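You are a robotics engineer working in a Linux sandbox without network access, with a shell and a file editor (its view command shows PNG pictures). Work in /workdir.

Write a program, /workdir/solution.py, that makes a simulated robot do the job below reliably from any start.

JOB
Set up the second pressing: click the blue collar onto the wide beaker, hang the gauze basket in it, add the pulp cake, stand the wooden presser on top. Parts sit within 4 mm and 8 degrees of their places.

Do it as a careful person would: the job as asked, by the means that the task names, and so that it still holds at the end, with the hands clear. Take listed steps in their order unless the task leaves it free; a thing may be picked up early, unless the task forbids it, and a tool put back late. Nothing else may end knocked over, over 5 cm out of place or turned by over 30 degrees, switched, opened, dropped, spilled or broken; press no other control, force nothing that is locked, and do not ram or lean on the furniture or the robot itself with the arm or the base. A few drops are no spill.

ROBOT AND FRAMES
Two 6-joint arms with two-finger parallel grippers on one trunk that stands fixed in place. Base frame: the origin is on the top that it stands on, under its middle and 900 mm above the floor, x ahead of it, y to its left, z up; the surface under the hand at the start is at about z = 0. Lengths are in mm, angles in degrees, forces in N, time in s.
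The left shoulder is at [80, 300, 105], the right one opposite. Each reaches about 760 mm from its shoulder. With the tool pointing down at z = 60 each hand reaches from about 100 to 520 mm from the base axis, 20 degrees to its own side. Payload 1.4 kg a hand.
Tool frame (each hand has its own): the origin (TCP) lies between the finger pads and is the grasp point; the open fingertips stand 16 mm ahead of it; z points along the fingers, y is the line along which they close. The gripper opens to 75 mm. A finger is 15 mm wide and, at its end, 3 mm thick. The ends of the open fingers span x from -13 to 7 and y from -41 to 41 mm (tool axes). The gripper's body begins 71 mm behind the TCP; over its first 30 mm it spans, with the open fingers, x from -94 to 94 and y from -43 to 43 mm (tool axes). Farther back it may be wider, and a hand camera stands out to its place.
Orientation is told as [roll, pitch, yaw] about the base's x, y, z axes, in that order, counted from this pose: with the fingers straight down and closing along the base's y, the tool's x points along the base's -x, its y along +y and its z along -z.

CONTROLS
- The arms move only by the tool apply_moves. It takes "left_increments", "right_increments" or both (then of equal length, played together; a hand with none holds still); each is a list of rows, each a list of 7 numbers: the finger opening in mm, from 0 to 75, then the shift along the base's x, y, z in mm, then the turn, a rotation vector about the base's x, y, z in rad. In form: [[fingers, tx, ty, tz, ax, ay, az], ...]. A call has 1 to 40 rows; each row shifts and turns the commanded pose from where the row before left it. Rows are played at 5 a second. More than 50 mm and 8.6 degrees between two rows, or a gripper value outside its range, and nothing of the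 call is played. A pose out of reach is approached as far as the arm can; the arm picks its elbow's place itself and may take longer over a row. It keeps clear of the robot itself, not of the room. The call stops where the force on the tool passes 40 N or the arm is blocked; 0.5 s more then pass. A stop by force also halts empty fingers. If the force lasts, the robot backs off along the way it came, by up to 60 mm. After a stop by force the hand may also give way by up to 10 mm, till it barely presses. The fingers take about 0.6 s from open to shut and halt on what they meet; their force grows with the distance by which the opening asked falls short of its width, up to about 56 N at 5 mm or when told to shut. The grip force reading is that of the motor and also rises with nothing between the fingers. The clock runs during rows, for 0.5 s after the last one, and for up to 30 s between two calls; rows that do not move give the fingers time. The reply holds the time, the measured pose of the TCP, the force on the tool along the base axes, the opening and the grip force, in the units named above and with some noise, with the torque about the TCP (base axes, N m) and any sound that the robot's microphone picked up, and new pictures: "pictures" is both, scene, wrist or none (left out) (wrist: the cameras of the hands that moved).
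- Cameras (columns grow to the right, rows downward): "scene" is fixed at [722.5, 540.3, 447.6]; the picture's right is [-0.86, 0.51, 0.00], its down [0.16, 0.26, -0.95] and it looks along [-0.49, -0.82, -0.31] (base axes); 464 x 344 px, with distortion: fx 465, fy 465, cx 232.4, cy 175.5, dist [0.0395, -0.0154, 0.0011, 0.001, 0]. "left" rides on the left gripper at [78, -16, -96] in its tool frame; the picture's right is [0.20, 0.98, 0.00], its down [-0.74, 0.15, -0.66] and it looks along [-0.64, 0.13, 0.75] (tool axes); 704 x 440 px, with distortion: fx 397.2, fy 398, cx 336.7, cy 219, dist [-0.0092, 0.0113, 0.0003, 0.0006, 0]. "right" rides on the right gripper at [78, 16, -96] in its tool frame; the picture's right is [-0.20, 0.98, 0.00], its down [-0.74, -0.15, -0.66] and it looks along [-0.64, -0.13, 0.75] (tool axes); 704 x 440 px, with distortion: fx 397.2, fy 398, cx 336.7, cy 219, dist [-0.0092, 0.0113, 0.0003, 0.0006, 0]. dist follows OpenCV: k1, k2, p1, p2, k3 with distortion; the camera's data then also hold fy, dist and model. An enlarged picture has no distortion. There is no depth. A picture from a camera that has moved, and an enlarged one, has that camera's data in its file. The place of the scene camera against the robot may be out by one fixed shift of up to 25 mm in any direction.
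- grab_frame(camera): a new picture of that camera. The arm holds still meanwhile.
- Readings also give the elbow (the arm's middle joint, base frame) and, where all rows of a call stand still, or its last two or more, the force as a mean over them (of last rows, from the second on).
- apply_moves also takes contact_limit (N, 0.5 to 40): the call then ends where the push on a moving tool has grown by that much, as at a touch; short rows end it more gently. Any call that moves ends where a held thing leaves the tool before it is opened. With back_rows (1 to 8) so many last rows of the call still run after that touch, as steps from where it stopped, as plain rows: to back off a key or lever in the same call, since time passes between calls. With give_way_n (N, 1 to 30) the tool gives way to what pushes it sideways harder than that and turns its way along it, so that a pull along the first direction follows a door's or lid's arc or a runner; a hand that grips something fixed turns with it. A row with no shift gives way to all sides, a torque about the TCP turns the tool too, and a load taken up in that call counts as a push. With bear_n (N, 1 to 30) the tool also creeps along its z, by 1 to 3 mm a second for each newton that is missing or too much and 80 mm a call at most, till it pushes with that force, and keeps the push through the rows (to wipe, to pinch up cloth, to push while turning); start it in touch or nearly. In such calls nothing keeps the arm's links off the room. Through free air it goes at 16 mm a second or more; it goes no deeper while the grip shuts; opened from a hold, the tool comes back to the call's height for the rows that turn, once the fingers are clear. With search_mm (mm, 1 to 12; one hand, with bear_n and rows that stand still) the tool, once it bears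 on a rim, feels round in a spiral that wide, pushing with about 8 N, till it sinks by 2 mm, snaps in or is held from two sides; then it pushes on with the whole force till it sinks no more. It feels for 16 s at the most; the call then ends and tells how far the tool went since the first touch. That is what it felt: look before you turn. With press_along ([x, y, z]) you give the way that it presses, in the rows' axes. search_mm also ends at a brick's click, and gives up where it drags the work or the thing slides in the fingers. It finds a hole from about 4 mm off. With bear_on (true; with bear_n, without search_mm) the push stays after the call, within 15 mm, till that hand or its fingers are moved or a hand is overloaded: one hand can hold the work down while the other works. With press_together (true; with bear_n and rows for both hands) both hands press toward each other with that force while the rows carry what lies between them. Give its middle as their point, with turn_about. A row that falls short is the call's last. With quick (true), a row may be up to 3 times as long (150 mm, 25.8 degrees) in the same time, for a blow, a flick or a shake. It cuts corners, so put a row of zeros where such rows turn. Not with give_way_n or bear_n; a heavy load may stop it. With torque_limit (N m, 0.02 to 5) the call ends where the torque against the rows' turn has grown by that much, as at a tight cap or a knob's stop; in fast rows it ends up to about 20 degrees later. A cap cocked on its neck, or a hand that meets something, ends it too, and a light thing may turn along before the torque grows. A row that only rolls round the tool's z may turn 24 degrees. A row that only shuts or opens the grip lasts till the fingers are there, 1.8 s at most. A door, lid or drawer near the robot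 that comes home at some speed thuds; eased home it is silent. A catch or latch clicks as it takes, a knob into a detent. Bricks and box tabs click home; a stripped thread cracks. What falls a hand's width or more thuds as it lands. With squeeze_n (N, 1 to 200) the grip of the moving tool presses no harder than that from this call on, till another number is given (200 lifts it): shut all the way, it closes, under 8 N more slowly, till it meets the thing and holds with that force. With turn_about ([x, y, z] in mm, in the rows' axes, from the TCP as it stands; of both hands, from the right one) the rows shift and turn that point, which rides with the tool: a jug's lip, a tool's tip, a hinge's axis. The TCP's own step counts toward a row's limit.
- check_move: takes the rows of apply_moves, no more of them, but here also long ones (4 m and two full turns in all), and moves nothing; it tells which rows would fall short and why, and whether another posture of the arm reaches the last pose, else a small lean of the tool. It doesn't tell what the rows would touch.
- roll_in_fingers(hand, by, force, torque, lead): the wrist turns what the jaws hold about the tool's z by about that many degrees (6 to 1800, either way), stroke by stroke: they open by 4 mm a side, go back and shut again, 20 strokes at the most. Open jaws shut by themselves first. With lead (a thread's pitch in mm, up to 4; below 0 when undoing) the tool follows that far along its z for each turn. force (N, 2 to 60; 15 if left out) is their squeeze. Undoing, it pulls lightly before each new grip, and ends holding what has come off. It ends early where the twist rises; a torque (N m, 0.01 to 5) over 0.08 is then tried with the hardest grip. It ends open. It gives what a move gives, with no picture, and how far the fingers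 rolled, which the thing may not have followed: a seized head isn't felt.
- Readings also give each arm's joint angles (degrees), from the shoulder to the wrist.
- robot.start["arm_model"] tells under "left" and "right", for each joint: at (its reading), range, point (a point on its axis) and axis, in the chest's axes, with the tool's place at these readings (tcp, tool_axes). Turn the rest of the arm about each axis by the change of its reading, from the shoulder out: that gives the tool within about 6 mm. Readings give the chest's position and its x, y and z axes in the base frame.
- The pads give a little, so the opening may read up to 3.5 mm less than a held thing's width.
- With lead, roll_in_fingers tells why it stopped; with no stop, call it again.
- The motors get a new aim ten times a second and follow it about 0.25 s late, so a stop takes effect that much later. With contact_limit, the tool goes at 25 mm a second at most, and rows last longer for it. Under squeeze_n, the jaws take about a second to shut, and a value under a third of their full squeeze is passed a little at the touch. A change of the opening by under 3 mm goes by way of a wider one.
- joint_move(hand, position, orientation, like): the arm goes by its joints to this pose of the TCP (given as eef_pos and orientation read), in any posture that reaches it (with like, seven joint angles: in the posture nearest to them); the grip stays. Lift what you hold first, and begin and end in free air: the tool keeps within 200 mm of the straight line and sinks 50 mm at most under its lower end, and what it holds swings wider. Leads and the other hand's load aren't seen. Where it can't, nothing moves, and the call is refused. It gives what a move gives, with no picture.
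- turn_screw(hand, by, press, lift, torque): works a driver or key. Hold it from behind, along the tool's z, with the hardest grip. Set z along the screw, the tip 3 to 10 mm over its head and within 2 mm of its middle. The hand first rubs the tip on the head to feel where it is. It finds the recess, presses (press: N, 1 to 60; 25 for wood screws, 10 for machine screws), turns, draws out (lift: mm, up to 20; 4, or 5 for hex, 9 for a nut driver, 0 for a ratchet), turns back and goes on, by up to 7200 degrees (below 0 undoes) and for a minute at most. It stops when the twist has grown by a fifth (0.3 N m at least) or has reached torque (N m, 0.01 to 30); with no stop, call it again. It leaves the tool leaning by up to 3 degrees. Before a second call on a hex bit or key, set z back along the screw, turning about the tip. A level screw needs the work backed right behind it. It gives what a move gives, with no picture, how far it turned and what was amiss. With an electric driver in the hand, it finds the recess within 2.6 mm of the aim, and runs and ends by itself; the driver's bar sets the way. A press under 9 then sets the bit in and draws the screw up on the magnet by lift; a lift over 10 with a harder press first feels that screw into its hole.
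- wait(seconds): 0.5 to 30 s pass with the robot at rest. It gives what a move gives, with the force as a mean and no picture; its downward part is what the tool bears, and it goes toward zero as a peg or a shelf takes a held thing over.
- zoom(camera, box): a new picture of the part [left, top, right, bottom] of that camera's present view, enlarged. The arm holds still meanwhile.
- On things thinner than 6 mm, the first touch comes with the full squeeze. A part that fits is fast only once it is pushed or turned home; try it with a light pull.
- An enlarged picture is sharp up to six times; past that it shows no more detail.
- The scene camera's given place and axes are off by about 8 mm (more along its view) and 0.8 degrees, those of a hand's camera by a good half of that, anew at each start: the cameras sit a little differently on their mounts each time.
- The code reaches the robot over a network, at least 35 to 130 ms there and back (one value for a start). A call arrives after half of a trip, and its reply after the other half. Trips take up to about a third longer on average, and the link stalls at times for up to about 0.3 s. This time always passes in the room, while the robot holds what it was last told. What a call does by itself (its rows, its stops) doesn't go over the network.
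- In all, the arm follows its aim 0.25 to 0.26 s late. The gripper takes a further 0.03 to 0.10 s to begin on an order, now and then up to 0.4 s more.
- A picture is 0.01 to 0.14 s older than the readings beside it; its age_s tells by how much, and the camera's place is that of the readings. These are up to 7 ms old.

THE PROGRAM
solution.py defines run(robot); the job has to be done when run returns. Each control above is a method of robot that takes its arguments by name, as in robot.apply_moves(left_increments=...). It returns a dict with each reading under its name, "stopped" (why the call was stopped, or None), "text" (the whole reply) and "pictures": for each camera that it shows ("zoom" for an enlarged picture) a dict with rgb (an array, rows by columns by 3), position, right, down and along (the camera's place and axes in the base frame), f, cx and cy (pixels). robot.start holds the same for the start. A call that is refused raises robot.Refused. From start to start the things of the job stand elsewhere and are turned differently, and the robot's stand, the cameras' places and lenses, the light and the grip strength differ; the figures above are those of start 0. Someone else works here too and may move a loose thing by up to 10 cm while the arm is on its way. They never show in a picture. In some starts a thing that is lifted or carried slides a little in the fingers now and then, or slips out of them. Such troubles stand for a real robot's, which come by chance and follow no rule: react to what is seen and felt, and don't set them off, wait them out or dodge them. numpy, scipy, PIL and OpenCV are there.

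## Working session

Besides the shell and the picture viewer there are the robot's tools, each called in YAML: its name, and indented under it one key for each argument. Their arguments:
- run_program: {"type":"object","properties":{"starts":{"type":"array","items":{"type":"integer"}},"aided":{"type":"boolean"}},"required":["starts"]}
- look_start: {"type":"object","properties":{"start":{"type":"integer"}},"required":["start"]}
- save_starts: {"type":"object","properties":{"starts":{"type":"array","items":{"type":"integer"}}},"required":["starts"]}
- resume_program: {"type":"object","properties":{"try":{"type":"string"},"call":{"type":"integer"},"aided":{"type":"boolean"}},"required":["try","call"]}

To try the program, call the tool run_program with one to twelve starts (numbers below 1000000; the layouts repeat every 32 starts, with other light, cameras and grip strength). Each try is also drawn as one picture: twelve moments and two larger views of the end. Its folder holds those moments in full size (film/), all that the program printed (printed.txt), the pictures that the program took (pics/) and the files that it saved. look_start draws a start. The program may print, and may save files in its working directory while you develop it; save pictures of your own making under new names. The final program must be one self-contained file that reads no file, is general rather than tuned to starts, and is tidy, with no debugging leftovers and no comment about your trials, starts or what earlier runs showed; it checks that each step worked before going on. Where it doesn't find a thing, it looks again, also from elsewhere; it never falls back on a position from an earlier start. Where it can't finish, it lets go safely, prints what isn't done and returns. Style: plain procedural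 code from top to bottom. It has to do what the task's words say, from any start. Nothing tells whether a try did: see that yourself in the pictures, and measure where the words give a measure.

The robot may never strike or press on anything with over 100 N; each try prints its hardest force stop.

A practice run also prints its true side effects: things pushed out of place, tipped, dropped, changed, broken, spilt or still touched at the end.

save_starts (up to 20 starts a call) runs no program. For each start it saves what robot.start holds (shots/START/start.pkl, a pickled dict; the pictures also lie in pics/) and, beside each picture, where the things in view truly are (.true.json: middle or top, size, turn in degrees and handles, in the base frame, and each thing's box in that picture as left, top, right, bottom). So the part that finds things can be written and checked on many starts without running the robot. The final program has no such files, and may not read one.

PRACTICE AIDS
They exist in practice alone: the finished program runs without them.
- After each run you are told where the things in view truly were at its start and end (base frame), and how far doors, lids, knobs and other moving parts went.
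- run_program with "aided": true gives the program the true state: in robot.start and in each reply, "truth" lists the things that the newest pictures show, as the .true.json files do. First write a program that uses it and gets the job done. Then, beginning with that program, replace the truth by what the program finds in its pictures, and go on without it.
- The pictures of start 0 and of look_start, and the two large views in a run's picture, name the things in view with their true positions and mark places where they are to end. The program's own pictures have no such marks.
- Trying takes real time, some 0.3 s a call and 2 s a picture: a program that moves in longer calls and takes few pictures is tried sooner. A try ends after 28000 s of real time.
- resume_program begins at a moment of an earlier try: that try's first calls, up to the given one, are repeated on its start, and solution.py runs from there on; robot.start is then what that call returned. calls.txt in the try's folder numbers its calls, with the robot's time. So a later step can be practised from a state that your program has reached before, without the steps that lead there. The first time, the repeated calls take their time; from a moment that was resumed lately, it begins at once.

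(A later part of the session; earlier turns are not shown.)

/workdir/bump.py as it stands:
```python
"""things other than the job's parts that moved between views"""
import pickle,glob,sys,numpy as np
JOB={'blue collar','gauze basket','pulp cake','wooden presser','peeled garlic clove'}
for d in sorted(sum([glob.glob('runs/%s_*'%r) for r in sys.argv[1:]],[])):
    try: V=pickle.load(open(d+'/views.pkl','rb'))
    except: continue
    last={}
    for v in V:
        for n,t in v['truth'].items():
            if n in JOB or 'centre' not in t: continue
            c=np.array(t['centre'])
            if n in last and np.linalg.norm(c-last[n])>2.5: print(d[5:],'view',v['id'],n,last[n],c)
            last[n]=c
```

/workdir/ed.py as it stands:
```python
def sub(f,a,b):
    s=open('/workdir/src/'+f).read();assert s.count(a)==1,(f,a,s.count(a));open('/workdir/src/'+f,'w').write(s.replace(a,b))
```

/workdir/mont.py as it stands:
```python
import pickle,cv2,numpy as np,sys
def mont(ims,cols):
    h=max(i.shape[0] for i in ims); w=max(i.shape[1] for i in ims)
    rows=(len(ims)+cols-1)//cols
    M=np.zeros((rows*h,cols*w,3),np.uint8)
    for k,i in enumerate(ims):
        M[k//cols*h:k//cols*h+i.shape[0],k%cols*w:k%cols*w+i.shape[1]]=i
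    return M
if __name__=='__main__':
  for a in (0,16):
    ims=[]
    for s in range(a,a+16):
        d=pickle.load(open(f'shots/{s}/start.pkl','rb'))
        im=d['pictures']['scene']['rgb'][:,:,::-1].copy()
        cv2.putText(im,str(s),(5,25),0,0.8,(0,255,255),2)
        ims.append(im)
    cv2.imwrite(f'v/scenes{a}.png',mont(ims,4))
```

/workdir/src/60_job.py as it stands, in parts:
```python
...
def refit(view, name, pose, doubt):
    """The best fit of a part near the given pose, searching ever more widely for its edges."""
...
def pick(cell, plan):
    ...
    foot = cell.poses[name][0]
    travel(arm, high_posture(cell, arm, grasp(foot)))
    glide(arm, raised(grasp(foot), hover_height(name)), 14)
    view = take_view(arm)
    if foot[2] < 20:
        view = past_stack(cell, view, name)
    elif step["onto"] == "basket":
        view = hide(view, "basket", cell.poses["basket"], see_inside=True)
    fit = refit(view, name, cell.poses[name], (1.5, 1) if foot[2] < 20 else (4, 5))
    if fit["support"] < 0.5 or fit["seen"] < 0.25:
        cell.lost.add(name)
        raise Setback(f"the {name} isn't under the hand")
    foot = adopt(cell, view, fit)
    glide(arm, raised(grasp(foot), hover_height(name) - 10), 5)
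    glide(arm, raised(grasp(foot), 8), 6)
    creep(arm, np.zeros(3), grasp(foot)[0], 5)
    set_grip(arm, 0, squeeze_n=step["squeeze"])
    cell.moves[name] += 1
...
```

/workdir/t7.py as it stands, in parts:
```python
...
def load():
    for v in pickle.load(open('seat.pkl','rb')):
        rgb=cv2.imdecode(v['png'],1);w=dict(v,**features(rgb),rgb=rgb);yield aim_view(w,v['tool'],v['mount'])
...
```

```bash
cd /workdir && cp -r src src_old7 && python3 - <<'E'
from ed import sub
sub('60_job.py', """    fit = refit(view, name, cell.poses[name], (1.5, 1) if foot[2] < 20 else (4, 5))
""", """    fit = refit(view, name, cell.poses[name], (4, 5) if name in cell.handled else (1.5, 1))
""")
E
grep -n "handled" src/*.py; cat res.py; cat mk.sh; cat exr.py; cat src/40_world.py
```

```text
src/40_world.py:18:    """Keeps a sighting of a part that stands on the counter, unless it was handled and may lean on something."""
src/40_world.py:19:    if fit["name"] in cell.handled:
src/60_job.py:149:    fit = refit(view, name, cell.poses[name], (4, 5) if name in cell.handled else (1.5, 1))
src/60_job.py:159:    cell.handled.add(name)
src/60_job.py:446:        lost={"beaker", *STEPS}, handled=set(),
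"""res.py RUN CPNAME [extra code] : builds solution.py to go on from that checkpoint; prints the call number"""
import sys,glob,os
d=glob.glob('runs/%s*'%sys.argv[1])[0];cp=sys.argv[2];n=int(cp.split('_')[-1]);part=cp.split('_')[0]
L=[l.split() for l in open(d+'/calls.txt') if 'apply_moves' in l]
extra=sys.argv[3] if len(sys.argv)>3 else ''
open('exr.py','w').write(f'''
def _run(robot):
    cell=restore(robot,'/workdir/{d}/cp_{cp}.pkl');DBG.cell=cell;DBG.last=robot.start;DBG.part='{part}';steps=list(STEPS)[list(STEPS).index('{part}'):]
    {extra}
    try:
        for name in steps: do_step(cell,name)
    except DeadEnd as why: print('DEAD',why)
    withdraw(cell);park(cell.arms)
''')
os.system('./mk.sh exr.py');print(os.path.basename(d),'call',L[n-1][0])
#!/bin/bash
cd /workdir; if [ "$1" = final ]; then cat src/*.py > solution.py; else cat src/*.py dbg.py $1 > solution.py; fi; python3 -c "import ast;ast.parse(open('solution.py').read())"

def _run(robot):
    cell=restore(robot,'/workdir/runs/045_start263/cp_basket_80.pkl');DBG.cell=cell;DBG.last=robot.start;DBG.part='basket';steps=list(STEPS)[list(STEPS).index('basket'):]
    
    try:
        for name in steps: do_step(cell,name)
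    except DeadEnd as why: print('DEAD',why)
    withdraw(cell);park(cell.arms)
# ---------------------------------------------------------------- keeping track of the counter

def take_view(arm):
    """A new picture from this hand, with the fingers marked in it."""
    picture = play(arm, [np.zeros(6)], pictures="wrist")["pictures"][arm.hand]
    view = dict(features(picture["rgb"]), arm=arm, q=arm.q, opening=arm.opening,
                lens=(picture["f"], picture["fy"], picture["cx"], picture["cy"], *picture["dist"][:4]))
    arm.lens = view["lens"]
    return aim_view(view, tool_pose(arm), arm.mount)


def level(pose, height=None):
    """The pose stood upright, at the given height or its own."""
    return np.r_[pose[0][:2], pose[0][2] if height is None else height], about_z(heading(pose[1][:, 0]))


def record(cell, view, fit):
    """Keeps a sighting of a part that stands on the counter, unless it was handled and may lean on something."""
    if fit["name"] in cell.handled:
        return
    rough = {"cake": 5.0, "presser": 2.5}.get(fit["name"], 1.0)
    spread = (np.linalg.inv(fit["information"] + np.diag([1e-4, 1e-4, 1e-4, 10, 10]))
              + np.diag(np.square(rough * np.array([1, 1, 1, 0.015, 0.015]))))
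    height, local = PARTS[fit["name"]]["search"][0], compose(invert(view["tool"]), fit["pose"])
    cell.sightings.append(dict(
        arm=view["arm"], q=view["q"], stand=(fit["name"], cell.moves[fit["name"]]), foot=fit["pose"][0], height=height,
        local=np.c_[place_points(local, height * UP), local[1][:, 2]],
        weight=np.linalg.cholesky(np.linalg.inv(spread)).T))


def calibrate(cell):
    """Finds the arms' errors under which all sightings agree with parts that stand level on the counter."""
    stands = sorted({sighting["stand"] for sighting in cell.sightings})
    groups = []
    for arm in cell.arms:
        own = [sighting for sighting in cell.sightings if sighting["arm"] is arm]
        groups.append({key: np.array([one[key] for one in own]) for key in ("q", "height", "local", "weight")})
        groups[-1]["index"] = [stands.index(sighting["stand"]) for sighting in own]

    def misfit(x):
        misses = [x[:24]]
        for arm, scaled, group in zip(cell.arms, x[:24].reshape(2, 12), groups):
            set_errors(arm, ERROR_MEAN + ERROR_SPREAD * scaled)
            if group["index"]:
                position, axes = tool_pose(arm, group["q"])
                middle, axis = np.moveaxis(axes @ group["local"], 2, 0)
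                expected = np.c_[x[24:].reshape(-1, 2)[group["index"]], group["height"]]
                miss = np.c_[position + middle - expected, np.cross(UP, axis)[:, :2]]
                misses.append((group["weight"] @ miss[..., None]).ravel())
        return np.concatenate(misses)

    feet = {sighting["stand"]: sighting["foot"] for sighting in cell.sightings}
    x = np.concatenate([(arm.errors - ERROR_MEAN) / ERROR_SPREAD for arm in cell.arms]
                       + [feet[stand][:2] for stand in stands])
    for loss in ("linear", "soft_l1"):
        x = least_squares(misfit, x, loss=loss, f_scale=1.5, max_nfev=40).x
    misfit(x)
    for (name, moves), place in zip(stands, x[24:].reshape(-1, 2)):
        if moves == cell.moves[name]:
            cell.poses[name] = np.r_[place, 0.0], cell.poses[name][1]


def radius_of(name):
    return max(radius for radius, _ in PARTS[name]["profile"])


def height_of(name):
    return PARTS[name]["profile"][-1][1]


def set_pose(cell, name, pose):
    """Notes where a part is; whatever is stacked with it goes along."""
    cell.poses[name] = pose
    for other in cell.stack * (name in cell.stack):
        cell.poses[other] = np.r_[pose[0][:2], cell.poses[other][0][2]], cell.poses[other][1]
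    cell.lost.discard(name)


def convincing(cell, fit, height, leeway):
    """Whether a sighting is clear, at the expected height, and near the other parts but not where one stands."""
    name, foot, least = fit["name"], fit["pose"][0], 0.7
    others = {other: pose[0] for other, pose in cell.poses.items() if other != name and other not in cell.lost}
    if height < 20:
        if any(apart(place, foot) < radius_of(name) + radius_of(other) - 25 for other, place in others.items()):
            return False
        if others and name in (*STEPS, "beaker") and apart(np.mean([*others.values()], 0), foot) > WORK_RADIUS:
            return False
        if name == "cake" and any(apart(pose[0], foot) < 25 for _, pose in cell.clutter):  # the bottom of a tumbler
            return False
        if name == "basket":  # steel bowls look much the same, and its handle may point at one
            least, leeway = (0.95, leeway) if fit["handle"] else (0.85, 12)
    return fit["score"] > least and abs(foot[2] - height) < leeway


def past_stack(cell, view, name):
    """The view without the stack, which may stand in front of a part on the counter."""
    for other in cell.stack:
        if name not in cell.stack and other not in cell.lost:
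            view = hide(view, other, cell.poses[other])
    return view


def sightings_in(cell, name, views, height, leeway):
    """All clear sightings of a part in these pictures, each with its view."""
    found = []
    for view in views:
        aim_view(view, tool_pose(view["arm"], view["q"]), view["arm"].mount)
        fits = detect(past_stack(cell, view, name), name, np.r_[view["camera"][0][:2], height], 380, count=5)
        found += [(view, fit) for fit in fits if convincing(cell, fit, height, leeway)]
    return found


def search(cell, name, views):
    """Looks for a part all over these pictures, and takes the place that most of them agree on."""
    height = cell.poses[name][0][2] if name in cell.stack[1:] else 0
    leeway = {"beaker": 14, "cake": 25, "basket": 30}.get(name, 45)
    found = sightings_in(cell, name, views, height, leeway)
    groups = [[(view, fit) for view, fit in found if apart(fit["pose"][0], centre["pose"][0]) < 1.5 * leeway]
              for _, centre in found]
    if not groups:
        return
    best = max(groups, key=lambda group: sum(fit["score"] - 0.4 - abs(fit["pose"][0][2] - height) / leeway / 3
                                             for _, fit in group))
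    clearest = max((fit for _, fit in best), key=lambda fit: fit["score"] + fit["handle"])
    set_pose(cell, name, level(clearest["pose"], height))
    cell.moves[name] += 1
    if height == 0:
        for view, fit in best:
            record(cell, view, fit)
        calibrate(cell)


def find_clutter(cell, views):
    """Notes everything that may be one of the tall things on the counter."""
    cell.clutter = []
    for name in CLUTTER:
        for view, fit in sightings_in(cell, name, views, 0, 20):
            if name == "pot" and not fit["handle"]:
                continue
            rim = project(view, place_points(fit["pose"], circle(*PARTS[name]["rings"][0][:2])))
            if any(sample(hide(view, *part)["free"], rim).mean() < 0.4 * fit["seen"] for part in cell.poses.items()):
                continue  # it is the rim of a known part
            top = place_points(fit["pose"], height_of(name) * UP)
            ray = top - view["camera"][0]
            cell.clutter.append((name, level((top + ray * (height_of(name) - top[2]) / ray[2], fit["pose"][1]), 0)))


def views_from(arm, postures):
    views = []
    arm.grip = 0
    for q in postures:
        travel(arm, q)
        views.append(take_view(arm))
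    travel(arm, PARKED)
    return views


def search_for_lost(cell, views):
    """Searches for the parts, the most distinct ones first: each one found helps to tell the next from its likes."""
    for name in ("collar", "presser", "basket", "beaker"):
        if name in cell.lost:
            search(cell, name, views)
    find_clutter(cell, views)
    if "cake" in cell.lost:
        search(cell, "cake", views)


def survey(cell):
    """Finds the cameras' true places, the parts, and the arms' errors."""
    views = []
    for arm in cell.arms:
        glide(arm, (tool_pose(arm)[0] + [-30, 0, 90], rotation([0, -0.26, 0]) @ TOOL_DOWN), 20)
        travel(arm, FIRST_LOOK)
        own = [take_view(arm)] + views_from(arm, SURVEY)
        arm.mount = calibrate_mount(arm.hand, own)
        views += own
    search_for_lost(cell, views)
    for arm in sorted(cell.arms, key=lambda arm: arm.hand != "right"):
        if cell.lost:
            views += views_from(arm, WIDER_SURVEY)
            search_for_lost(cell, views)
```

```bash
cd /workdir && python3 res.py 045_start263 basket_80
```

```text
045_start263 call 89
```

resume_program:
  try: "045_start263"
  call: 89
  aided: true

```text
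start 263: the program ran to its end; ended at 517 s after 233 calls; force stops 0; side effects: none; picture: runs/047_start263/film.png
truly, at the start (base frame, mm): wide steel beaker middle [228.0, 15.0, 40.0], turned -90.0 degrees; gauze basket middle [202.0, -175.0, 30.0], turned -99.0 degrees; pulp cake middle [355.0, -60.0, 15.0], turned -89.0 degrees; wooden presser middle [345.0, 45.0, 39.0], turned -90.0 degrees; blue collar middle [269.0, 219.0, 8.0], turned -12.0 degrees; strainer middle [445.0, 206.0, 76.0], turned -140.0 degrees; coconut pulp middle [510.0, 259.0, 67.0]; steel tumbler middle [344.0, -187.0, 53.0], turned -90.0 degrees; steel pot middle [513.0, 261.0, 50.0], turned -90.0 degrees; mixer cord middle [497.0, -223.0, 18.0]; square bowl middle [341.0, 417.0, 32.0], turned -78.0 degrees; kitchen scale tare button middle [545.0, -364.0, 19.0], slid to -0.0 (shut 0.0, open 2.0); peeled garlic clove middle [230.0, -331.0, 8.0]; garlic bowl middle [220.0, -330.0, 12.0], turned -90.0 degrees; peeled garlic clove middle [210.0, -328.0, 8.0]; square plate middle [296.0, 456.0, 8.0], turned -85.0 degrees
truly, at the end (base frame, mm): wide steel beaker middle [228.0, 15.0, 40.0], turned -90.0 degrees; gauze basket middle [242.0, -17.0, 75.0], turned -65.0 degrees; pulp cake middle [229.0, 13.0, 62.0], turned -74.0 degrees; wooden presser middle [229.0, 14.0, 114.0], turned -135.0 degrees; blue collar middle [200.0, -2.0, 78.0], turned -150.0 degrees; peeled garlic clove middle [230.0, -331.0, 8.0]; garlic bowl middle [220.0, -330.0, 12.0], turned -90.0 degrees; peeled garlic clove middle [210.0, -328.0, 8.0]; chilli paste bowl middle [235.0, 397.0, 18.0], turned -90.0 degrees; mixer plug middle [260.0, -573.0, 210.0], turned -180.0 degrees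; steel tumbler middle [363.0, -184.0, 53.0], turned -99.0 degrees; square bowl middle [341.0, 417.0, 32.0], turned -78.0 degrees; socket switch middle [182.0, -580.0, 209.0], turned to 8.0 degrees (shut -8.0, open 8.0); strainer middle [445.0, 206.0, 76.0], turned -140.0 degrees; square plate middle [296.0, 456.0, 8.0], turned -85.0 degrees; coconut pulp middle [510.0, 259.0, 67.0]
truly, parts that move: kitchen scale tare button slides from 0 (shut) to 2 (open) mm: -0 at the start, -0 to -0 on the way, -0 at the end; mixer speed dial turns from 0 (shut) to 105 (open) degrees: -0 at the start, -0 to -0 on the way, -0 at the end; mixer reset button slides from 0 (shut) to 3 (open) mm: -0 at the start, -0 to -0 on the way, -0 at the end; mixer coupler turns from 0 (shut) to 360 (open) degrees: -0 at the start, -0 to -0 on the way, -0 at the end; socket switch turns from -8 (shut) to 8 (open) degrees: 8 at the start, 8 to 8 on the way, 8 at the end
```

```bash
cd /workdir && cat runs/047_start263/printed.txt | cut -c1-220 | head -80; python3 bump.py 047; python3 bump.py 045_start263
```

```text
> do_step basket t 4
          H 81 rel [  77.3 -128.8  -56. ] t 191.6 z 189 inhand [ 25.9 -57.6 157.4] tilt 7 open 0.4
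  > find basket t 8
    > sight basket t 17
      view 10 call 84 tcp [ 199.2 -225.4  141.6] open 0.4 F [0.1, -0.5, 2.3] 39.4 basket [ 305.5 -114.6  -11. ] t7
        fit basket seen 0.8 sup 0.69 [ 305.6 -114.7   -5.7] tilt [ 0.7 -2.2] moved [ 2.5  4.7 -1.5] err [ 0.1 -0.2  5.3]
        fit basket seen 0.79 sup 0.7 [ 305.  -115.1   -5.2] tilt [ 0.8 -2.2] moved [ 6.9  7.8 -5.2] err [-0.4 -0.5  5.8]
        fit basket seen 0.76 sup 0.92 [ 304.7 -114.7    1.8] tilt [-2.6 -5.3] moved [-1.2  3.9  1.8] err [-0.8 -0.1 12.8]
        fit basket seen 0.76 sup 0.92 [ 303.9 -115.6    2.5] tilt [-2.5 -5. ] moved [ 7.5  9.6 -5.4] err [-1.6 -1.  13.5]
      view 11 call 86 tcp [ 200.4 -112.4  160.1] open 0.4 F [2.3, 1.0, 2.0] 39.6 basket [ 305.5 -114.6  -11. ] t7
        fit basket seen 0.99 sup 0.83 [ 308.8 -112.6    0.3] tilt [-3.3 -5.3] moved [2.9 3.4 0.3] err [ 3.3  2.  11.3]
        fit basket seen 0.99 sup 0.8 [ 308.4 -112.6    0.5] tilt [-3.2 -5.3] moved [13.   4.2 -6.8] err [ 2.9  2.  11.5]
        fit basket seen 0.99 sup 0.83 [ 308.8 -112.6    0.3] tilt [-3.3 -5.3] moved [4.1 2.1 0.3] err [ 3.3  2.  11.3]
  > plan_transfer basket t 45
  plan right cost 3.4 side 1.0 pitch 15.0 pick_yaw 45.0 put_yaw 60.0
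  > pick t 50
    > sight collar t 50
      view 12 call 89 tcp [225.  -34.4 158.7] open 26.3 F [-0.4, -3.5, -1.7] 0.1 basket [ 305.5 -114.6  -11. ] t7
        fit collar seen 0.88 sup 0.78 [228.   13.1  70.1] tilt [0.8 0.7] moved [ 0.8 -0.2  0.1] err [-0.2 -1.1  0.1]
        fit collar seen 0.88 sup 0.78 [228.   13.1  70.1] tilt [0.8 0.7] moved [-0.  -1.1  0.1] err [-0.2 -1.1  0.1]
    > sight basket t 62
      view 13 call 91 tcp [ 278.6 -156.4  145. ] open 26.3 F [2.1, 3.0, 1.6] 0.1 basket [ 305.5 -114.6  -11. ] t7
        fit basket seen 0.97 sup 0.69 [ 306.5 -114.4    1.2] tilt [-2.  -4.8] moved [2.5 2.9 1.2] err [ 1.   0.1 12.2]
        fit basket seen 0.97 sup 0.68 [ 307.  -114.1    1. ] tilt [-2.5 -5.1] moved [ 9.   5.  -6.8] err [ 1.5  0.5 12. ]
    view 14 call 94 tcp [277.8 -89.9  90.5] open 26.3 F [0.7, -0.2, 2.4] 0.0 basket [ 305.5 -114.6  -11. ] t7
      fit basket seen 0.94 sup 0.45 [ 308.7 -114.7   -1. ] tilt [-1.3  0. ] moved [ 2.2 -0.3 -1. ] err [ 3.2 -0.1 10. ]
      fit basket seen 0.94 sup 0.85 [ 308.  -112.     0.2] tilt [-2.7 -5.8] moved [1.5 2.5 0.2] err [ 2.5  2.6 11.2]
          H 100 rel [  79.8 -121.9  -34. ] t 236.1 z 78 inhand [ 23.9 -63.7  24.1] tilt 5 open 3.5
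          H 101 rel [  82.1 -122.9  -20. ] t 237.3 z 93 inhand [ 23.7 -63.9  24.9] tilt 7 open 3.5
            H 102 rel [  60.9 -112.1  -18. ] t 239.0 z 94 inhand [ 24.8 -64.8  27.2] tilt 5 open 3.0
    SWERVE [-20.8  12.    0. ]
          H 103 rel [  60.9 -111.1   75. ] t 241.4 z 188 inhand [ 24.3 -64.3  26.5] tilt 5 open 3.0
  > put t 134
          H 104 rel [-3.  -0.6 76. ] t 243.6 z 189 inhand [ 24.2 -64.3  26.8] tilt 4 open 3.0
            H 105 rel [-4.6  1.2 58. ] t 244.8 z 170 inhand [ 23.3 -64.4  27.8] tilt 3 open 3.0
            H 106 rel [-4.6  1.2 57. ] t 245.6 z 170 inhand [ 23.9 -64.4  27.7] tilt 3 open 3.0
      view 15 call 106 tcp [190.6  28.9 169.7] open 3.0 F [2.2, 3.3, 1.9] 23.3 basket [223.6  15.4 102. ] t3
        fit basket seen 0.74 sup 0.41 [223.4  16.8 106.8] tilt [ 2.7 -2.3] moved [-2.9  3.3  0.2] err [-0.1  1.4  4.8]
        fit basket seen 0.75 sup 0.91 [226.6  16.8 104.7] tilt [-1.6 -2.5] moved [ 0.3  3.2 -1.9] err [3.  1.4 2.7]
        fit collar seen 0.33 sup 0.8 [228.6  14.5  69. ] tilt [ 0.2 -0.1] moved [ 0.6  1.4 -1. ] err [ 0.5  0.3 -1. ]
            H 107 rel [-1.   0.4 60. ] t 246.9 z 168 inhand [ 24.  -64.3  26.6] tilt 1 open 3.0
            H 108 rel [-1.   0.4 61. ] t 247.7 z 168 inhand [ 23.9 -64.5  26.8] tilt 1 open 3.0
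      view 16 call 108 tcp [194.8  29.6 168.2] open 3.0 F [-3.7, -4.6, -4.4] 23.8 basket [227.1  14.7 106. ] t1
        fit basket seen 0.75 sup 0.91 [229.1  15.  102.9] tilt [-0.2 -0.5] moved [ 0.1  0.  -0. ] err [ 2.   0.3 -3.1]
        fit collar seen 0.33 sup 0.86 [228.2  14.8  68.5] tilt [ 0.1 -0.1] moved [ 0.3  1.6 -1.5] err [ 0.1  0.5 -1.5]
    LINE basket True err [ 1.9 -0.2 -1.7] pre [ 2.2  1.5 -3.1]
            H 109 rel [-1.   0.4 54. ] t 249.2 z 162 inhand [ 23.4 -64.1  27.4] tilt 1 open 3.0
            H 110 rel [-3.   1.4 50. ] t 250.1 z 158 inhand [ 22.6 -64.3  26.7] tilt 1 open 3.0
            H 111 rel [-3.   2.4 46. ] t 251.1 z 154 inhand [ 23.5 -64.6  27.7] tilt 1 open 3.0
            H 112 rel [-0.   1.4 55. ] t 252.3 z 163 inhand [ 24.  -64.4  27.6] tilt 1 open 3.0
            H 113 rel [-1.   0.4 49. ] t 253.2 z 156 inhand [ 22.3 -64.5  27.7] tilt 1 open 3.0
            H 114 rel [-1.   0.4 46. ] t 254.2 z 154 inhand [ 23.6 -64.7  27.2] tilt 1 open 3.0
            H 115 rel [-1.   1.4 39. ] t 255.2 z 147 inhand [ 23.6 -64.3  27.9] tilt 1 open 3.0
            H 116 rel [-1.   0.4 31. ] t 256.1 z 140 inhand [ 23.5 -64.8  27.8] tilt 1 open 3.0
            H 117 rel [-1.   1.4 26. ] t 257.1 z 134 inhand [ 23.6 -64.4  27.1] tilt 1 open 3.0
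            H 118 rel [-1.   1.4 18. ] t 258.1 z 126 inhand [ 23.  -64.3  27.6] tilt 1 open 3.0
            H 119 rel [-1.6  1.2 11. ] t 259.0 z 121 inhand [ 23.1 -64.9  29. ] tilt 2 open 2.9
            H 120 rel [-1.1  0.9  2. ] t 260.1 z 114 inhand [ 23.6 -65.9  30.4] tilt 2 open 2.6
            H 121 rel [-1.1  0.9  0. ] t 261.1 z 111 inhand [ 23.5 -65.9  29.9] tilt 1 open 2.6
            H 122 rel [-1.1  0.9  0. ] t 262.0 z 111 inhand [ 23.6 -65.9  29.4] tilt 1 open 2.6
      relax [-4.7  0.6 -1.5] F [2.8, 4.2, 3.7]
            H 123 rel [-1.1  0.9  0. ] t 263.0 z 110 inhand [ 23.1 -66.3  29. ] tilt 1 open 2.6
    LOWER basket True rel [-1.1  0.9  0. ] est [-0.2  1.1  1.4]
          H 124 rel [-1.1  0.9  0. ] t 264.4 z 110 inhand [ 23.3 -66.3  30. ] tilt 0 open 25.8
  > in_place basket t 191
      view 17 call 127 tcp [254.9   0.  160.2] open 0.0 F [-2.5, -1.8, -2.6] 18.5 basket [227.   15.2  45. ] t0
        fit basket seen 0.65 sup 0.75 [225.6  14.9  43. ] tilt [ 0.6 -0.1] moved [-0.7 -0.1 -2. ] err [-1.4 -0.3 -2. ]
        fit basket seen 0.66 sup 0.77 [225.5  16.4  42.4] tilt [ 1.9 -2.3] moved [-2.5  3.2 -2.6] err [-1.5  1.2 -2.6]
        fit collar seen 0.28 sup 1.0 [227.   14.7  69.5] tilt [0.1 0. ] moved [-0.9  1.6 -0.5] err [-1.1  0.5 -0.5]
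    SEAT basket [-1.6  1.6 -2.1  1.9 -2.3] true [-1.1  0.9  0. ] 0
> do_step cake t 199
  > plan_transfer cake t 208
  plan left cost 19.5 side 1.0 pitch 8.0 pick_yaw -90.0 put_yaw -75.0
  > pick t 210
    > sight basket t 210
      MISS 130 [ 1.3 -0.7  1.1 -0.1  0.9  1.9] F [-1.0, 2.9, -1.5]
      view 18 call 131 tcp [217.3  55.9 169.2] open 74.5 F [-2.2, 3.5, -1.8] 0.0 cake [356. -59.   2.] t0
        fit basket seen 1.0 sup 0.64 [225.3  16.4  43.3] tilt [ 0.6 -0.5] moved [-1.1  1.6 -1.7] err [-1.7  1.2 -1.7]
    > sight cake t 218
      view 19 call 133 tcp [380.7   2.3 154.7] open 74.5 F [-4.2, 4.2, -2.9] 0.0 cake [356. -59.   2.] t0
047_start263 view 15 steel tumbler [ 345. -188.   53.] [ 363. -184.   53.]
```

View /workdir/runs/047_start263/film.png

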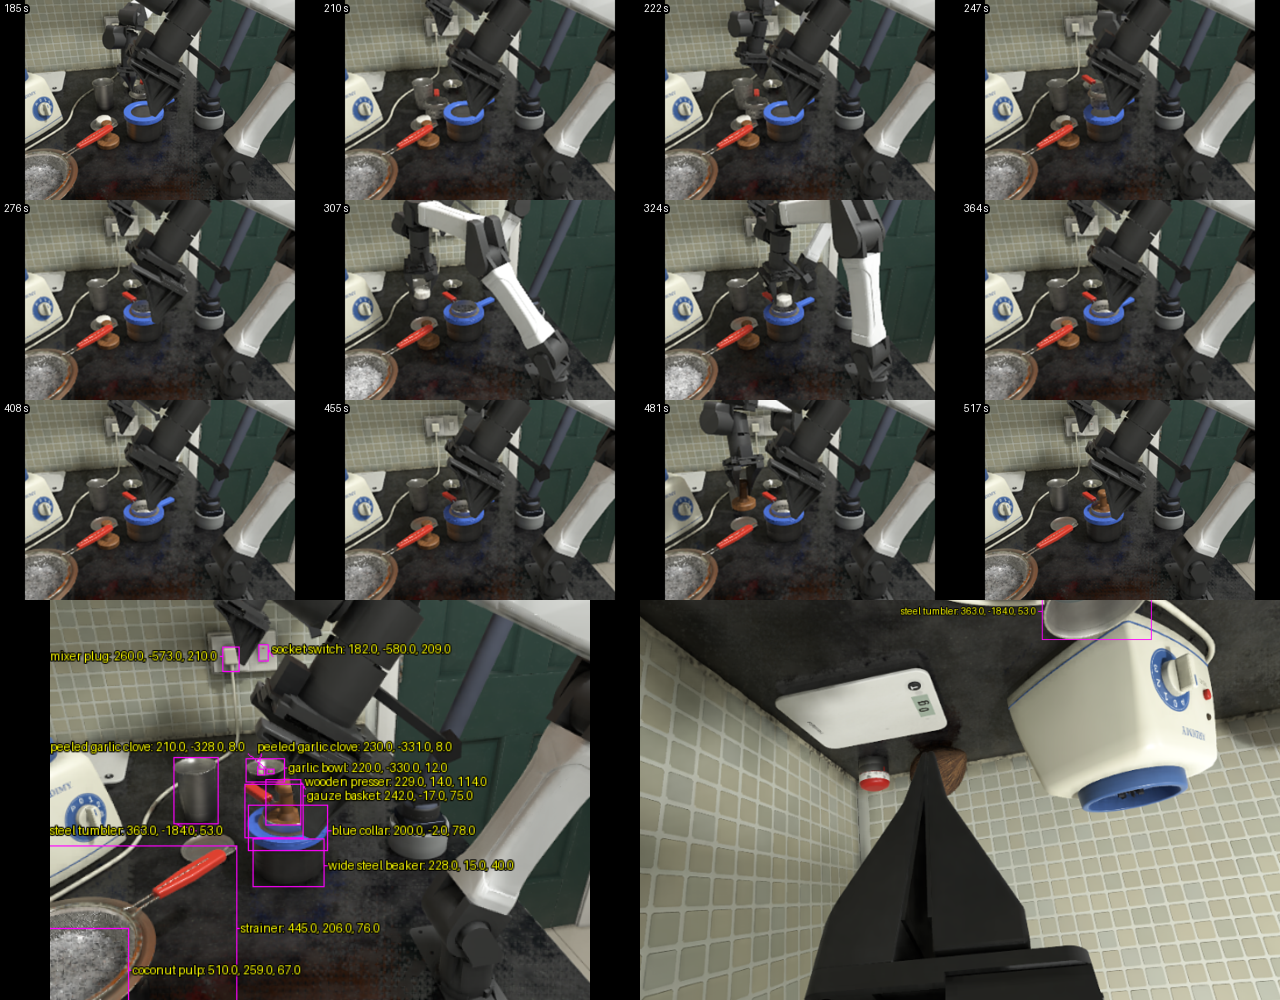

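```bash
cd /workdir && ls runs/047_start263/pics | head -20; ls runs/047_start263/film; python3 bump.py 046; cat mv.py; sed -n 1,40p runs/047_start263/calls.txt | cut -c1-160 | tail -5; grep -n "" runs/047_start263/calls.txt | sed -n 100,118p | cut -c1-200
```

```text
118_right.json
118_right.png
121_right.json
121_right.png
128_right.json
128_right.png
131_right.json
131_right.png
135_right.json
135_right.png
148_right.json
148_right.png
151_right.json
151_right.png
172_right.json
172_right.png
180_left.json
180_left.png
183_left.json
183_left.png
00_185s.png
01_210s.png
02_222s.png
03_247s.png
04_276s.png
05_307s.png
06_324s.png
07_364s.png
08_408s.png
09_455s.png
10_481s.png
11_517s.png
import sys,cv2,glob
from mont import mont
d=glob.glob('runs/%s*'%sys.argv[1])[0];ids=[int(x) for x in sys.argv[2].split(',')]
ims=[cv2.imread('%s/dv/%02d.jpg'%(d,i)) for i in ids];s=float(sys.argv[4]) if len(sys.argv)>4 else 1
cv2.imwrite('v/a.png',mont([cv2.resize(i,None,fx=s,fy=s,interpolation=cv2.INTER_AREA) for i in ims if i is not None],int(sys.argv[3]) if len(sys.argv)>3 else 2))
36 105.8 s apply_moves
37 106.6 s apply_moves
38 108.7 s apply_moves
39 109.9 s apply_moves
40 110.8 s apply_moves
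100:100 212.1 s check_move
101:101 212.3 s check_move
102:102 216.2 s apply_moves
103:103 217.0 s apply_moves
104:104 217.9 s check_move
105:105 221.0 s apply_moves
106:106 221.8 s apply_moves
107:107 224.6 s apply_moves
108:108 226.2 s apply_moves
109:109 226.9 s apply_moves
110:110 228.9 s apply_moves
111:111 230.1 s apply_moves
112:112 231.1 s apply_moves
113:113 232.0 s apply_moves
114:114 234.5 s apply_moves
115:115 236.1 s apply_moves
116:116 237.3 s apply_moves
117:117 239.0 s apply_moves
118:118 241.4 s apply_moves
```

```bash
cd /workdir && cat src/50_plan.py
```

```text
# ---------------------------------------------------------------- planning

def finger_points(opening, spacing=14):
    """Points on the fingers, in the tool frame."""
    heights, backs, thicknesses = np.array([(-53, -75, 24), (-35, -48, 16), (-14, -29, 6.7), (16.5, -5, 2.5)]).T
    return np.array([[x, side * (opening / 2 + y), z] for side in (1, -1) for z in np.arange(16.5, -54, -spacing)
                     for x in np.linspace(7.5, np.interp(z, heights, backs), 3)
                     for y in (0, np.interp(z, heights, thicknesses))])


def body_points():
    """Points on the gripper's body, its camera and the fingers' carriages, in the tool frame."""
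    return np.array([[x, y, -71] for x in np.linspace(-94, 94, 9) for y in (-43, -15, 15, 43)]
                    + [[94, y, -110] for y in (-43, 0, 43)]
                    + [[x, y, -53] for x in (-94, -65) for y in np.linspace(-60, 60, 7)])


def part_points(name):
    """Points round the part's body, and along its handle."""
    body = np.vstack([circle(radius, height, 6 + int(radius / 4)) for radius, height in PARTS[name]["profile"]])
    if "handle" not in PARTS[name]:
        return body, body[:1]
    inner, outer, top, _ = PARTS[name]["handle"]
    return body, np.array([[x, y, top - 10] for x in np.linspace(inner, outer, 5) for y in (-10, 10)])


def carried_points(arm):
    """Points on the hand and on its load, in the tool frame."""
    points = [finger_points(arm.opening if arm.load else arm.grip), body_points()]
    if arm.load:
        points.append(place_points(arm.load[1], np.vstack(part_points(arm.load[0]))))
    return np.vstack(points)


def safe_height(cell):
    return max([CLEAR] + [pose[0][2] + height_of(name) + 15 for name, pose in cell.poses.items()])


def obstacles(cell, arm, poses, beside=None):
    """Upright cylinders (x, y, radius, top) round the robot and the things; of those at `beside`, only the handles."""
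    cylinders = [[-20, 0, 40, 900]]
    for other in cell.arms:
        cylinders.append([*other.points[0][:2], 50, 150])
        if other is not arm:
            cylinders.append([*tool_pose(other, PARKED)[0][:2] - [60, 0], 90, 900])
    for name, pose in [*poses.items(), *cell.clutter]:
        if beside is None or apart(pose[0], beside) > 30:
            cylinders.append([*pose[0][:2], radius_of(name), pose[0][2] + height_of(name)])
        if "handle" in PARTS[name]:
            inner, outer, top, _ = PARTS[name]["handle"]
            spine = np.linspace([inner, 0, top], [outer - 8, 0, top], int((outer - inner) / 12))
            cylinders += [[x, y, 12, z + 1] for x, y, z in place_points(pose, spine)]
    return np.array(cylinders)


def spread_points(poses, points):
    return poses[0][..., None, :] + points @ np.swapaxes(poses[1], -1, -2)


def clearance(points, cylinders):
    """The least distance from each set of points to the cylinders."""
    return np.min([np.maximum(np.hypot(points[..., 0] - x, points[..., 1] - y) - radius, points[..., 2] - top).min(-1)
                   for x, y, radius, top in cylinders], 0)


def crowding(gap, wanted=25):
    return np.maximum(0, 1 - gap / wanted) ** 2 * 20 + 100 * (gap < 3)


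def overreach(points):
    """How far each set of points on the gripper's body goes toward things whose places aren't known."""
    return np.maximum(0, points[..., 0].max(-1) - FAR_SIDE) / 3 + np.maximum(0, LOW_DISHES - points[..., 2].min(-1)) / 3


def grasp_pose(name, foot, yaw, pitch, side):
    """The tool's pose on a part with its foot at `foot`: heading `yaw`, fingers leaning ahead by `pitch`."""
    radius, height = STEPS[name]["pinch"]
    axes = about_z(yaw) @ rotation([0, -np.radians(pitch), 0]) @ TOOL_DOWN
    return foot + side * radius * axes[:, 1] + height * UP - STEPS[name]["depth"] * axes[:, 2], axes


def hover_height(name):
    """How far over its grasp the hand has a last look at a part."""
    return height_of(name) - STEPS[name]["pinch"][1] - STEPS[name]["depth"] + 32


def strain(arm, q):
    """How near these postures come to the joints' limits, the arm's own base and the mast."""
    margin = np.minimum(q - arm.low, arm.high - q).min(-1)
    return np.maximum(0, 6 - margin) + 2 * np.maximum(0, q[..., 2] - 128) + 2 * np.maximum(0, q[..., 0] - 74)


def end_costs(arm, name, foot, lift, pitch, side, yaws=YAWS):
    """For each heading: the grasp pose at this foot, the postures above it and just under it, and their cost."""
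    poses = tuple(map(np.array, zip(*(grasp_pose(name, foot, yaw, pitch, side) for yaw in yaws))))
    low, low_miss = solve(arm, raised(poses, -5))
    high, high_miss = solve(arm, raised(poses, lift), low)
    outward = poses[0] - arm.points[0]
    askew = (yaws - heading(outward) + 180) % 360 - 180
    cost = (20 * (low_miss + high_miss) + np.maximum(strain(arm, low), strain(arm, high)) + (askew / 45) ** 2
            + np.maximum(0, np.hypot(outward[:, 0], outward[:, 1]) - 280) / 40)
    return poses, np.stack([high, low], 1), cost


def best_in_reach(options):
    """The cheapest option whose ways are all clear of the robot itself, with the fingers as they are now."""
    options, clear = sorted(options, key=lambda option: option.cost), {}

    def is_clear(arm, way):
        if way.tobytes() not in clear:
            clear[way.tobytes()] = len(clear) < 60 and can_reach(arm, way)
        return clear[way.tobytes()]

    return next((option for option in options if all(is_clear(option.arm, way) for way in option.ways)), options[0])


def plan_transfer(cell, name, held=None):
    """The hand, the grasp and the heading at the far end that reach best and keep the most room.

    With `held`, the plan by which the part was picked up, only the far end is chosen anew.
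    """
    step, start = STEPS[name], held.start if held else cell.poses[name]
    base = cell.poses[step["onto"]][0]
    lowest = step["seat"] + 20 * (name == "cake")
    others = {other: pose for other, pose in cell.poses.items() if other != name}
    waiting = np.array([[*pose[0][:2], 30, 200] for other, pose in others.items() if other not in cell.stack]
                       + [[0, 0, 0, 0]])
    fingers, body = finger_points(step["opening"]), body_points()
    turns = (np.arange(len(YAWS)) - np.arange(len(YAWS))[:, None]) % len(YAWS)
    handles = spread_points((base + lowest * UP, np.array([about_z(turn + 180) @ start[1] for turn in YAWS])),
                            part_points(name)[1])
    grasps = [(held.arm, held.side, held.pitch)] if held else [
        (arm, side, pitch) for arm in cell.arms for side in (1, -1)[:1 + (step["pinch"][0] > 0)] for pitch in PITCHES]
    options = []
    for arm, side, pitch in grasps:
        at_start, at_end = obstacles(cell, arm, cell.poses, start[0]), obstacles(cell, arm, others, base)
        picks, pick_ways, pick_cost = end_costs(arm, name, start[0], hover_height(name), pitch, side)
        puts, put_ways, put_cost = end_costs(arm, name, base + lowest * UP, step["entry"] - lowest + 20, pitch, side)
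        pick_cost += crowding(clearance(spread_points(picks, np.vstack([fingers, body])), at_start))
        pick_cost += overreach(spread_points(picks, body))
        put_cost += crowding(clearance(spread_points(puts, body), at_end))
        put_cost += crowding(clearance(spread_points(puts, fingers), at_end), 12)
        handle_cost = crowding(clearance(handles, at_end)) + crowding(clearance(handles, waiting), 90) / 2
        for earlier in cell.fruitless:  # a part that is lost in glare from one side may show from another
            for cost, yaw in ((pick_cost, earlier.pick_yaw), (put_cost, earlier.put_yaw)):
                cost += 4 * (earlier.arm is arm) * np.exp(4 * np.cos(np.radians(YAWS - yaw)) - 4)
        if held:
            pick_cost = np.where(YAWS == held.pick_yaw, 0, np.inf)
        cost = pick_cost[:, None] + put_cost + handle_cost[turns] * ("handle" in PARTS[name])
        for first, last in zip(*np.unravel_index(np.argsort(cost, None)[:24], cost.shape)):
            options.append(SimpleNamespace(
                cost=cost[first, last] + ((pitch - step["pitch"]) / 8) ** 2, arm=arm, name=name, start=start, base=base,
                side=side, pitch=pitch, pick_yaw=YAWS[first], put_yaw=YAWS[last],
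                ways=[put_ways[last]] if held else [pick_ways[first], put_ways[last]]))
    return best_in_reach(options)


def plan_touch(cell, name, spot, yaws):
    """The hand and its axes with which the fingertips best reach a spot at this part from above."""
    options = []
    for arm in cell.arms:
        around = obstacles(cell, arm, cell.poses, cell.poses[name][0])
        for pitch in PITCHES:
            poses, ways, costs = end_costs(arm, "cake", spot - 11 * UP, 45, pitch, 1, yaws)
            costs += crowding(clearance(spread_points(poses, body_points()), obstacles(cell, arm, cell.poses)))
            costs += crowding(clearance(spread_points(poses, finger_points(arm.grip)), around), 12)
            options += [SimpleNamespace(cost=cost + ((pitch - 15) / 3) ** 2, arm=arm, axes=axes, ways=[way])
                        for cost, axes, way in zip(costs, poses[1], ways)]
    return best_in_reach(options)


def free_pixels(arm):
    """Which pixels of the hand's camera the fingers and their load leave free."""
    view = dict(light=np.empty((440, 704)), lens=arm.lens, opening=arm.grip if arm.load is None else arm.opening)
    aim_view(view, (np.zeros(3), np.eye(3)), arm.mount)
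    return hide(view, *arm.load) if arm.load else view


def viewpoint(cell, arm, name, near, earlier, steep):
    """The posture closest to `near` that is above everything and shows the whole of the part.

    It keeps away from earlier ones, and shows more of the surroundings the more there are of those.
    """
    scatter = np.array([14, 14, 16, 14, 10, 22])
    q = np.clip(near + np.random.default_rng(len(earlier)).normal(size=(6000, 6)) * scatter, arm.low, arm.high)
    tools = tool_pose(arm, q)
    view, pose, (height, radii) = free_pixels(arm), cell.poses[name], PARTS[name]["search"]
    margins = (0, 12) if steep else (0, 12 + 40 * len(earlier))
    ring = np.vstack([place_points(pose, circle(radii[0] + margin, height, 18)) for margin in margins])
    if "handle" in PARTS[name] and name not in cell.stack:
        ring = np.vstack([ring, place_points(pose, part_points(name)[1])])
    shown = sample(view["free"], project(view, (ring - tools[0][:, None]) @ tools[1]))
    eyes = spread_points(tools, arm.mount[0][None])
    if pose[0][2] < 20 and name not in cell.stack:
        slants = (eyes - ring) / (eyes - ring)[..., 2:]
        for tall, (place, _) in [("beaker", cell.poses["beaker"]), *cell.clutter]:
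            for share in (0.5, 1):
                shown *= apart(ring + share * (height_of(tall) + 5 - ring[:, 2:]) * slants, place) > radius_of(tall) + 4
    rays = place_points(pose, height * UP) - eyes[:, 0]
    distance = np.linalg.norm(rays, axis=1)
    cost = np.square((q - near) / scatter).sum(1) / 4 + 14 * (1 - shown.mean(1)) + distance / 60 + strain(arm, q) / 3
    cost += steep * np.degrees(np.arccos(-rays[:, 2] / distance)) / 3
    for posture in earlier:
        cost += 6 * np.exp(-np.square((q - posture) / scatter).sum(1) / 4)
    points = spread_points(tools, carried_points(arm))
    cost += 2 * np.maximum(0, safe_height(cell) - points[..., 2].min(1)) + overreach(points)
    best = np.argsort(cost)[:150]
    best = best[np.argsort(cost[best] + crowding(clearance(points[best], obstacles(cell, arm, cell.poses))))]
    return next((posture for posture in q[best[:12]] if can_reach(arm, [posture])), q[best[0]])
```

```bash
cd /workdir && python3 mv.py 047 13,14,15 2 0.8 && grep -n "tumbler\|clutter" runs/047_start263/printed.txt | head; python3 - <<'E'
import pickle,sys
sys.path.insert(0,'.')
import numpy as np
c=pickle.load(open('runs/045_start263/cp_basket_80.pkl','rb'))
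print(type(c))
try:
    cl=c['clutter'] if isinstance(c,dict) else c.clutter
    for n,p in cl: print(n,np.round(p[0],1))
except Exception as e: print(e, c.keys() if isinstance(c,dict) else '')
E
```

```text
<class 'tuple'>
'tuple' object has no attribute 'clutter' 
```

View /workdir/v/a.png

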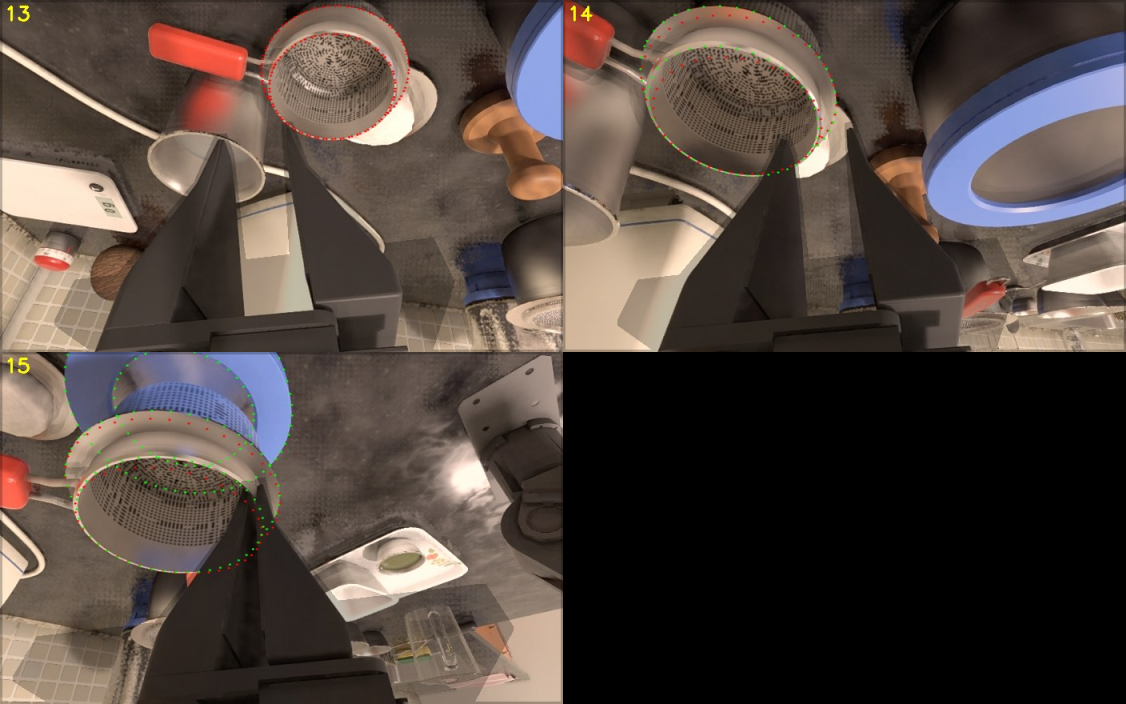

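```bash
cd /workdir && ./mk.sh final && cp solution.py final_v2.py && wc -l solution.py && awk 'length>120' solution.py; grep -n "truth\|DBG\|open(\|pickle\|import " solution.py; md5sum solution.py
```

```text
1569 solution.py
7:from types import SimpleNamespace
9:import cv2
10:import numpy as np
11:from scipy.ndimage import gaussian_filter1d, maximum_filter
12:from scipy.optimize import least_squares
7a126ccfdc55e67e5672922e5f5e5095  solution.py
```

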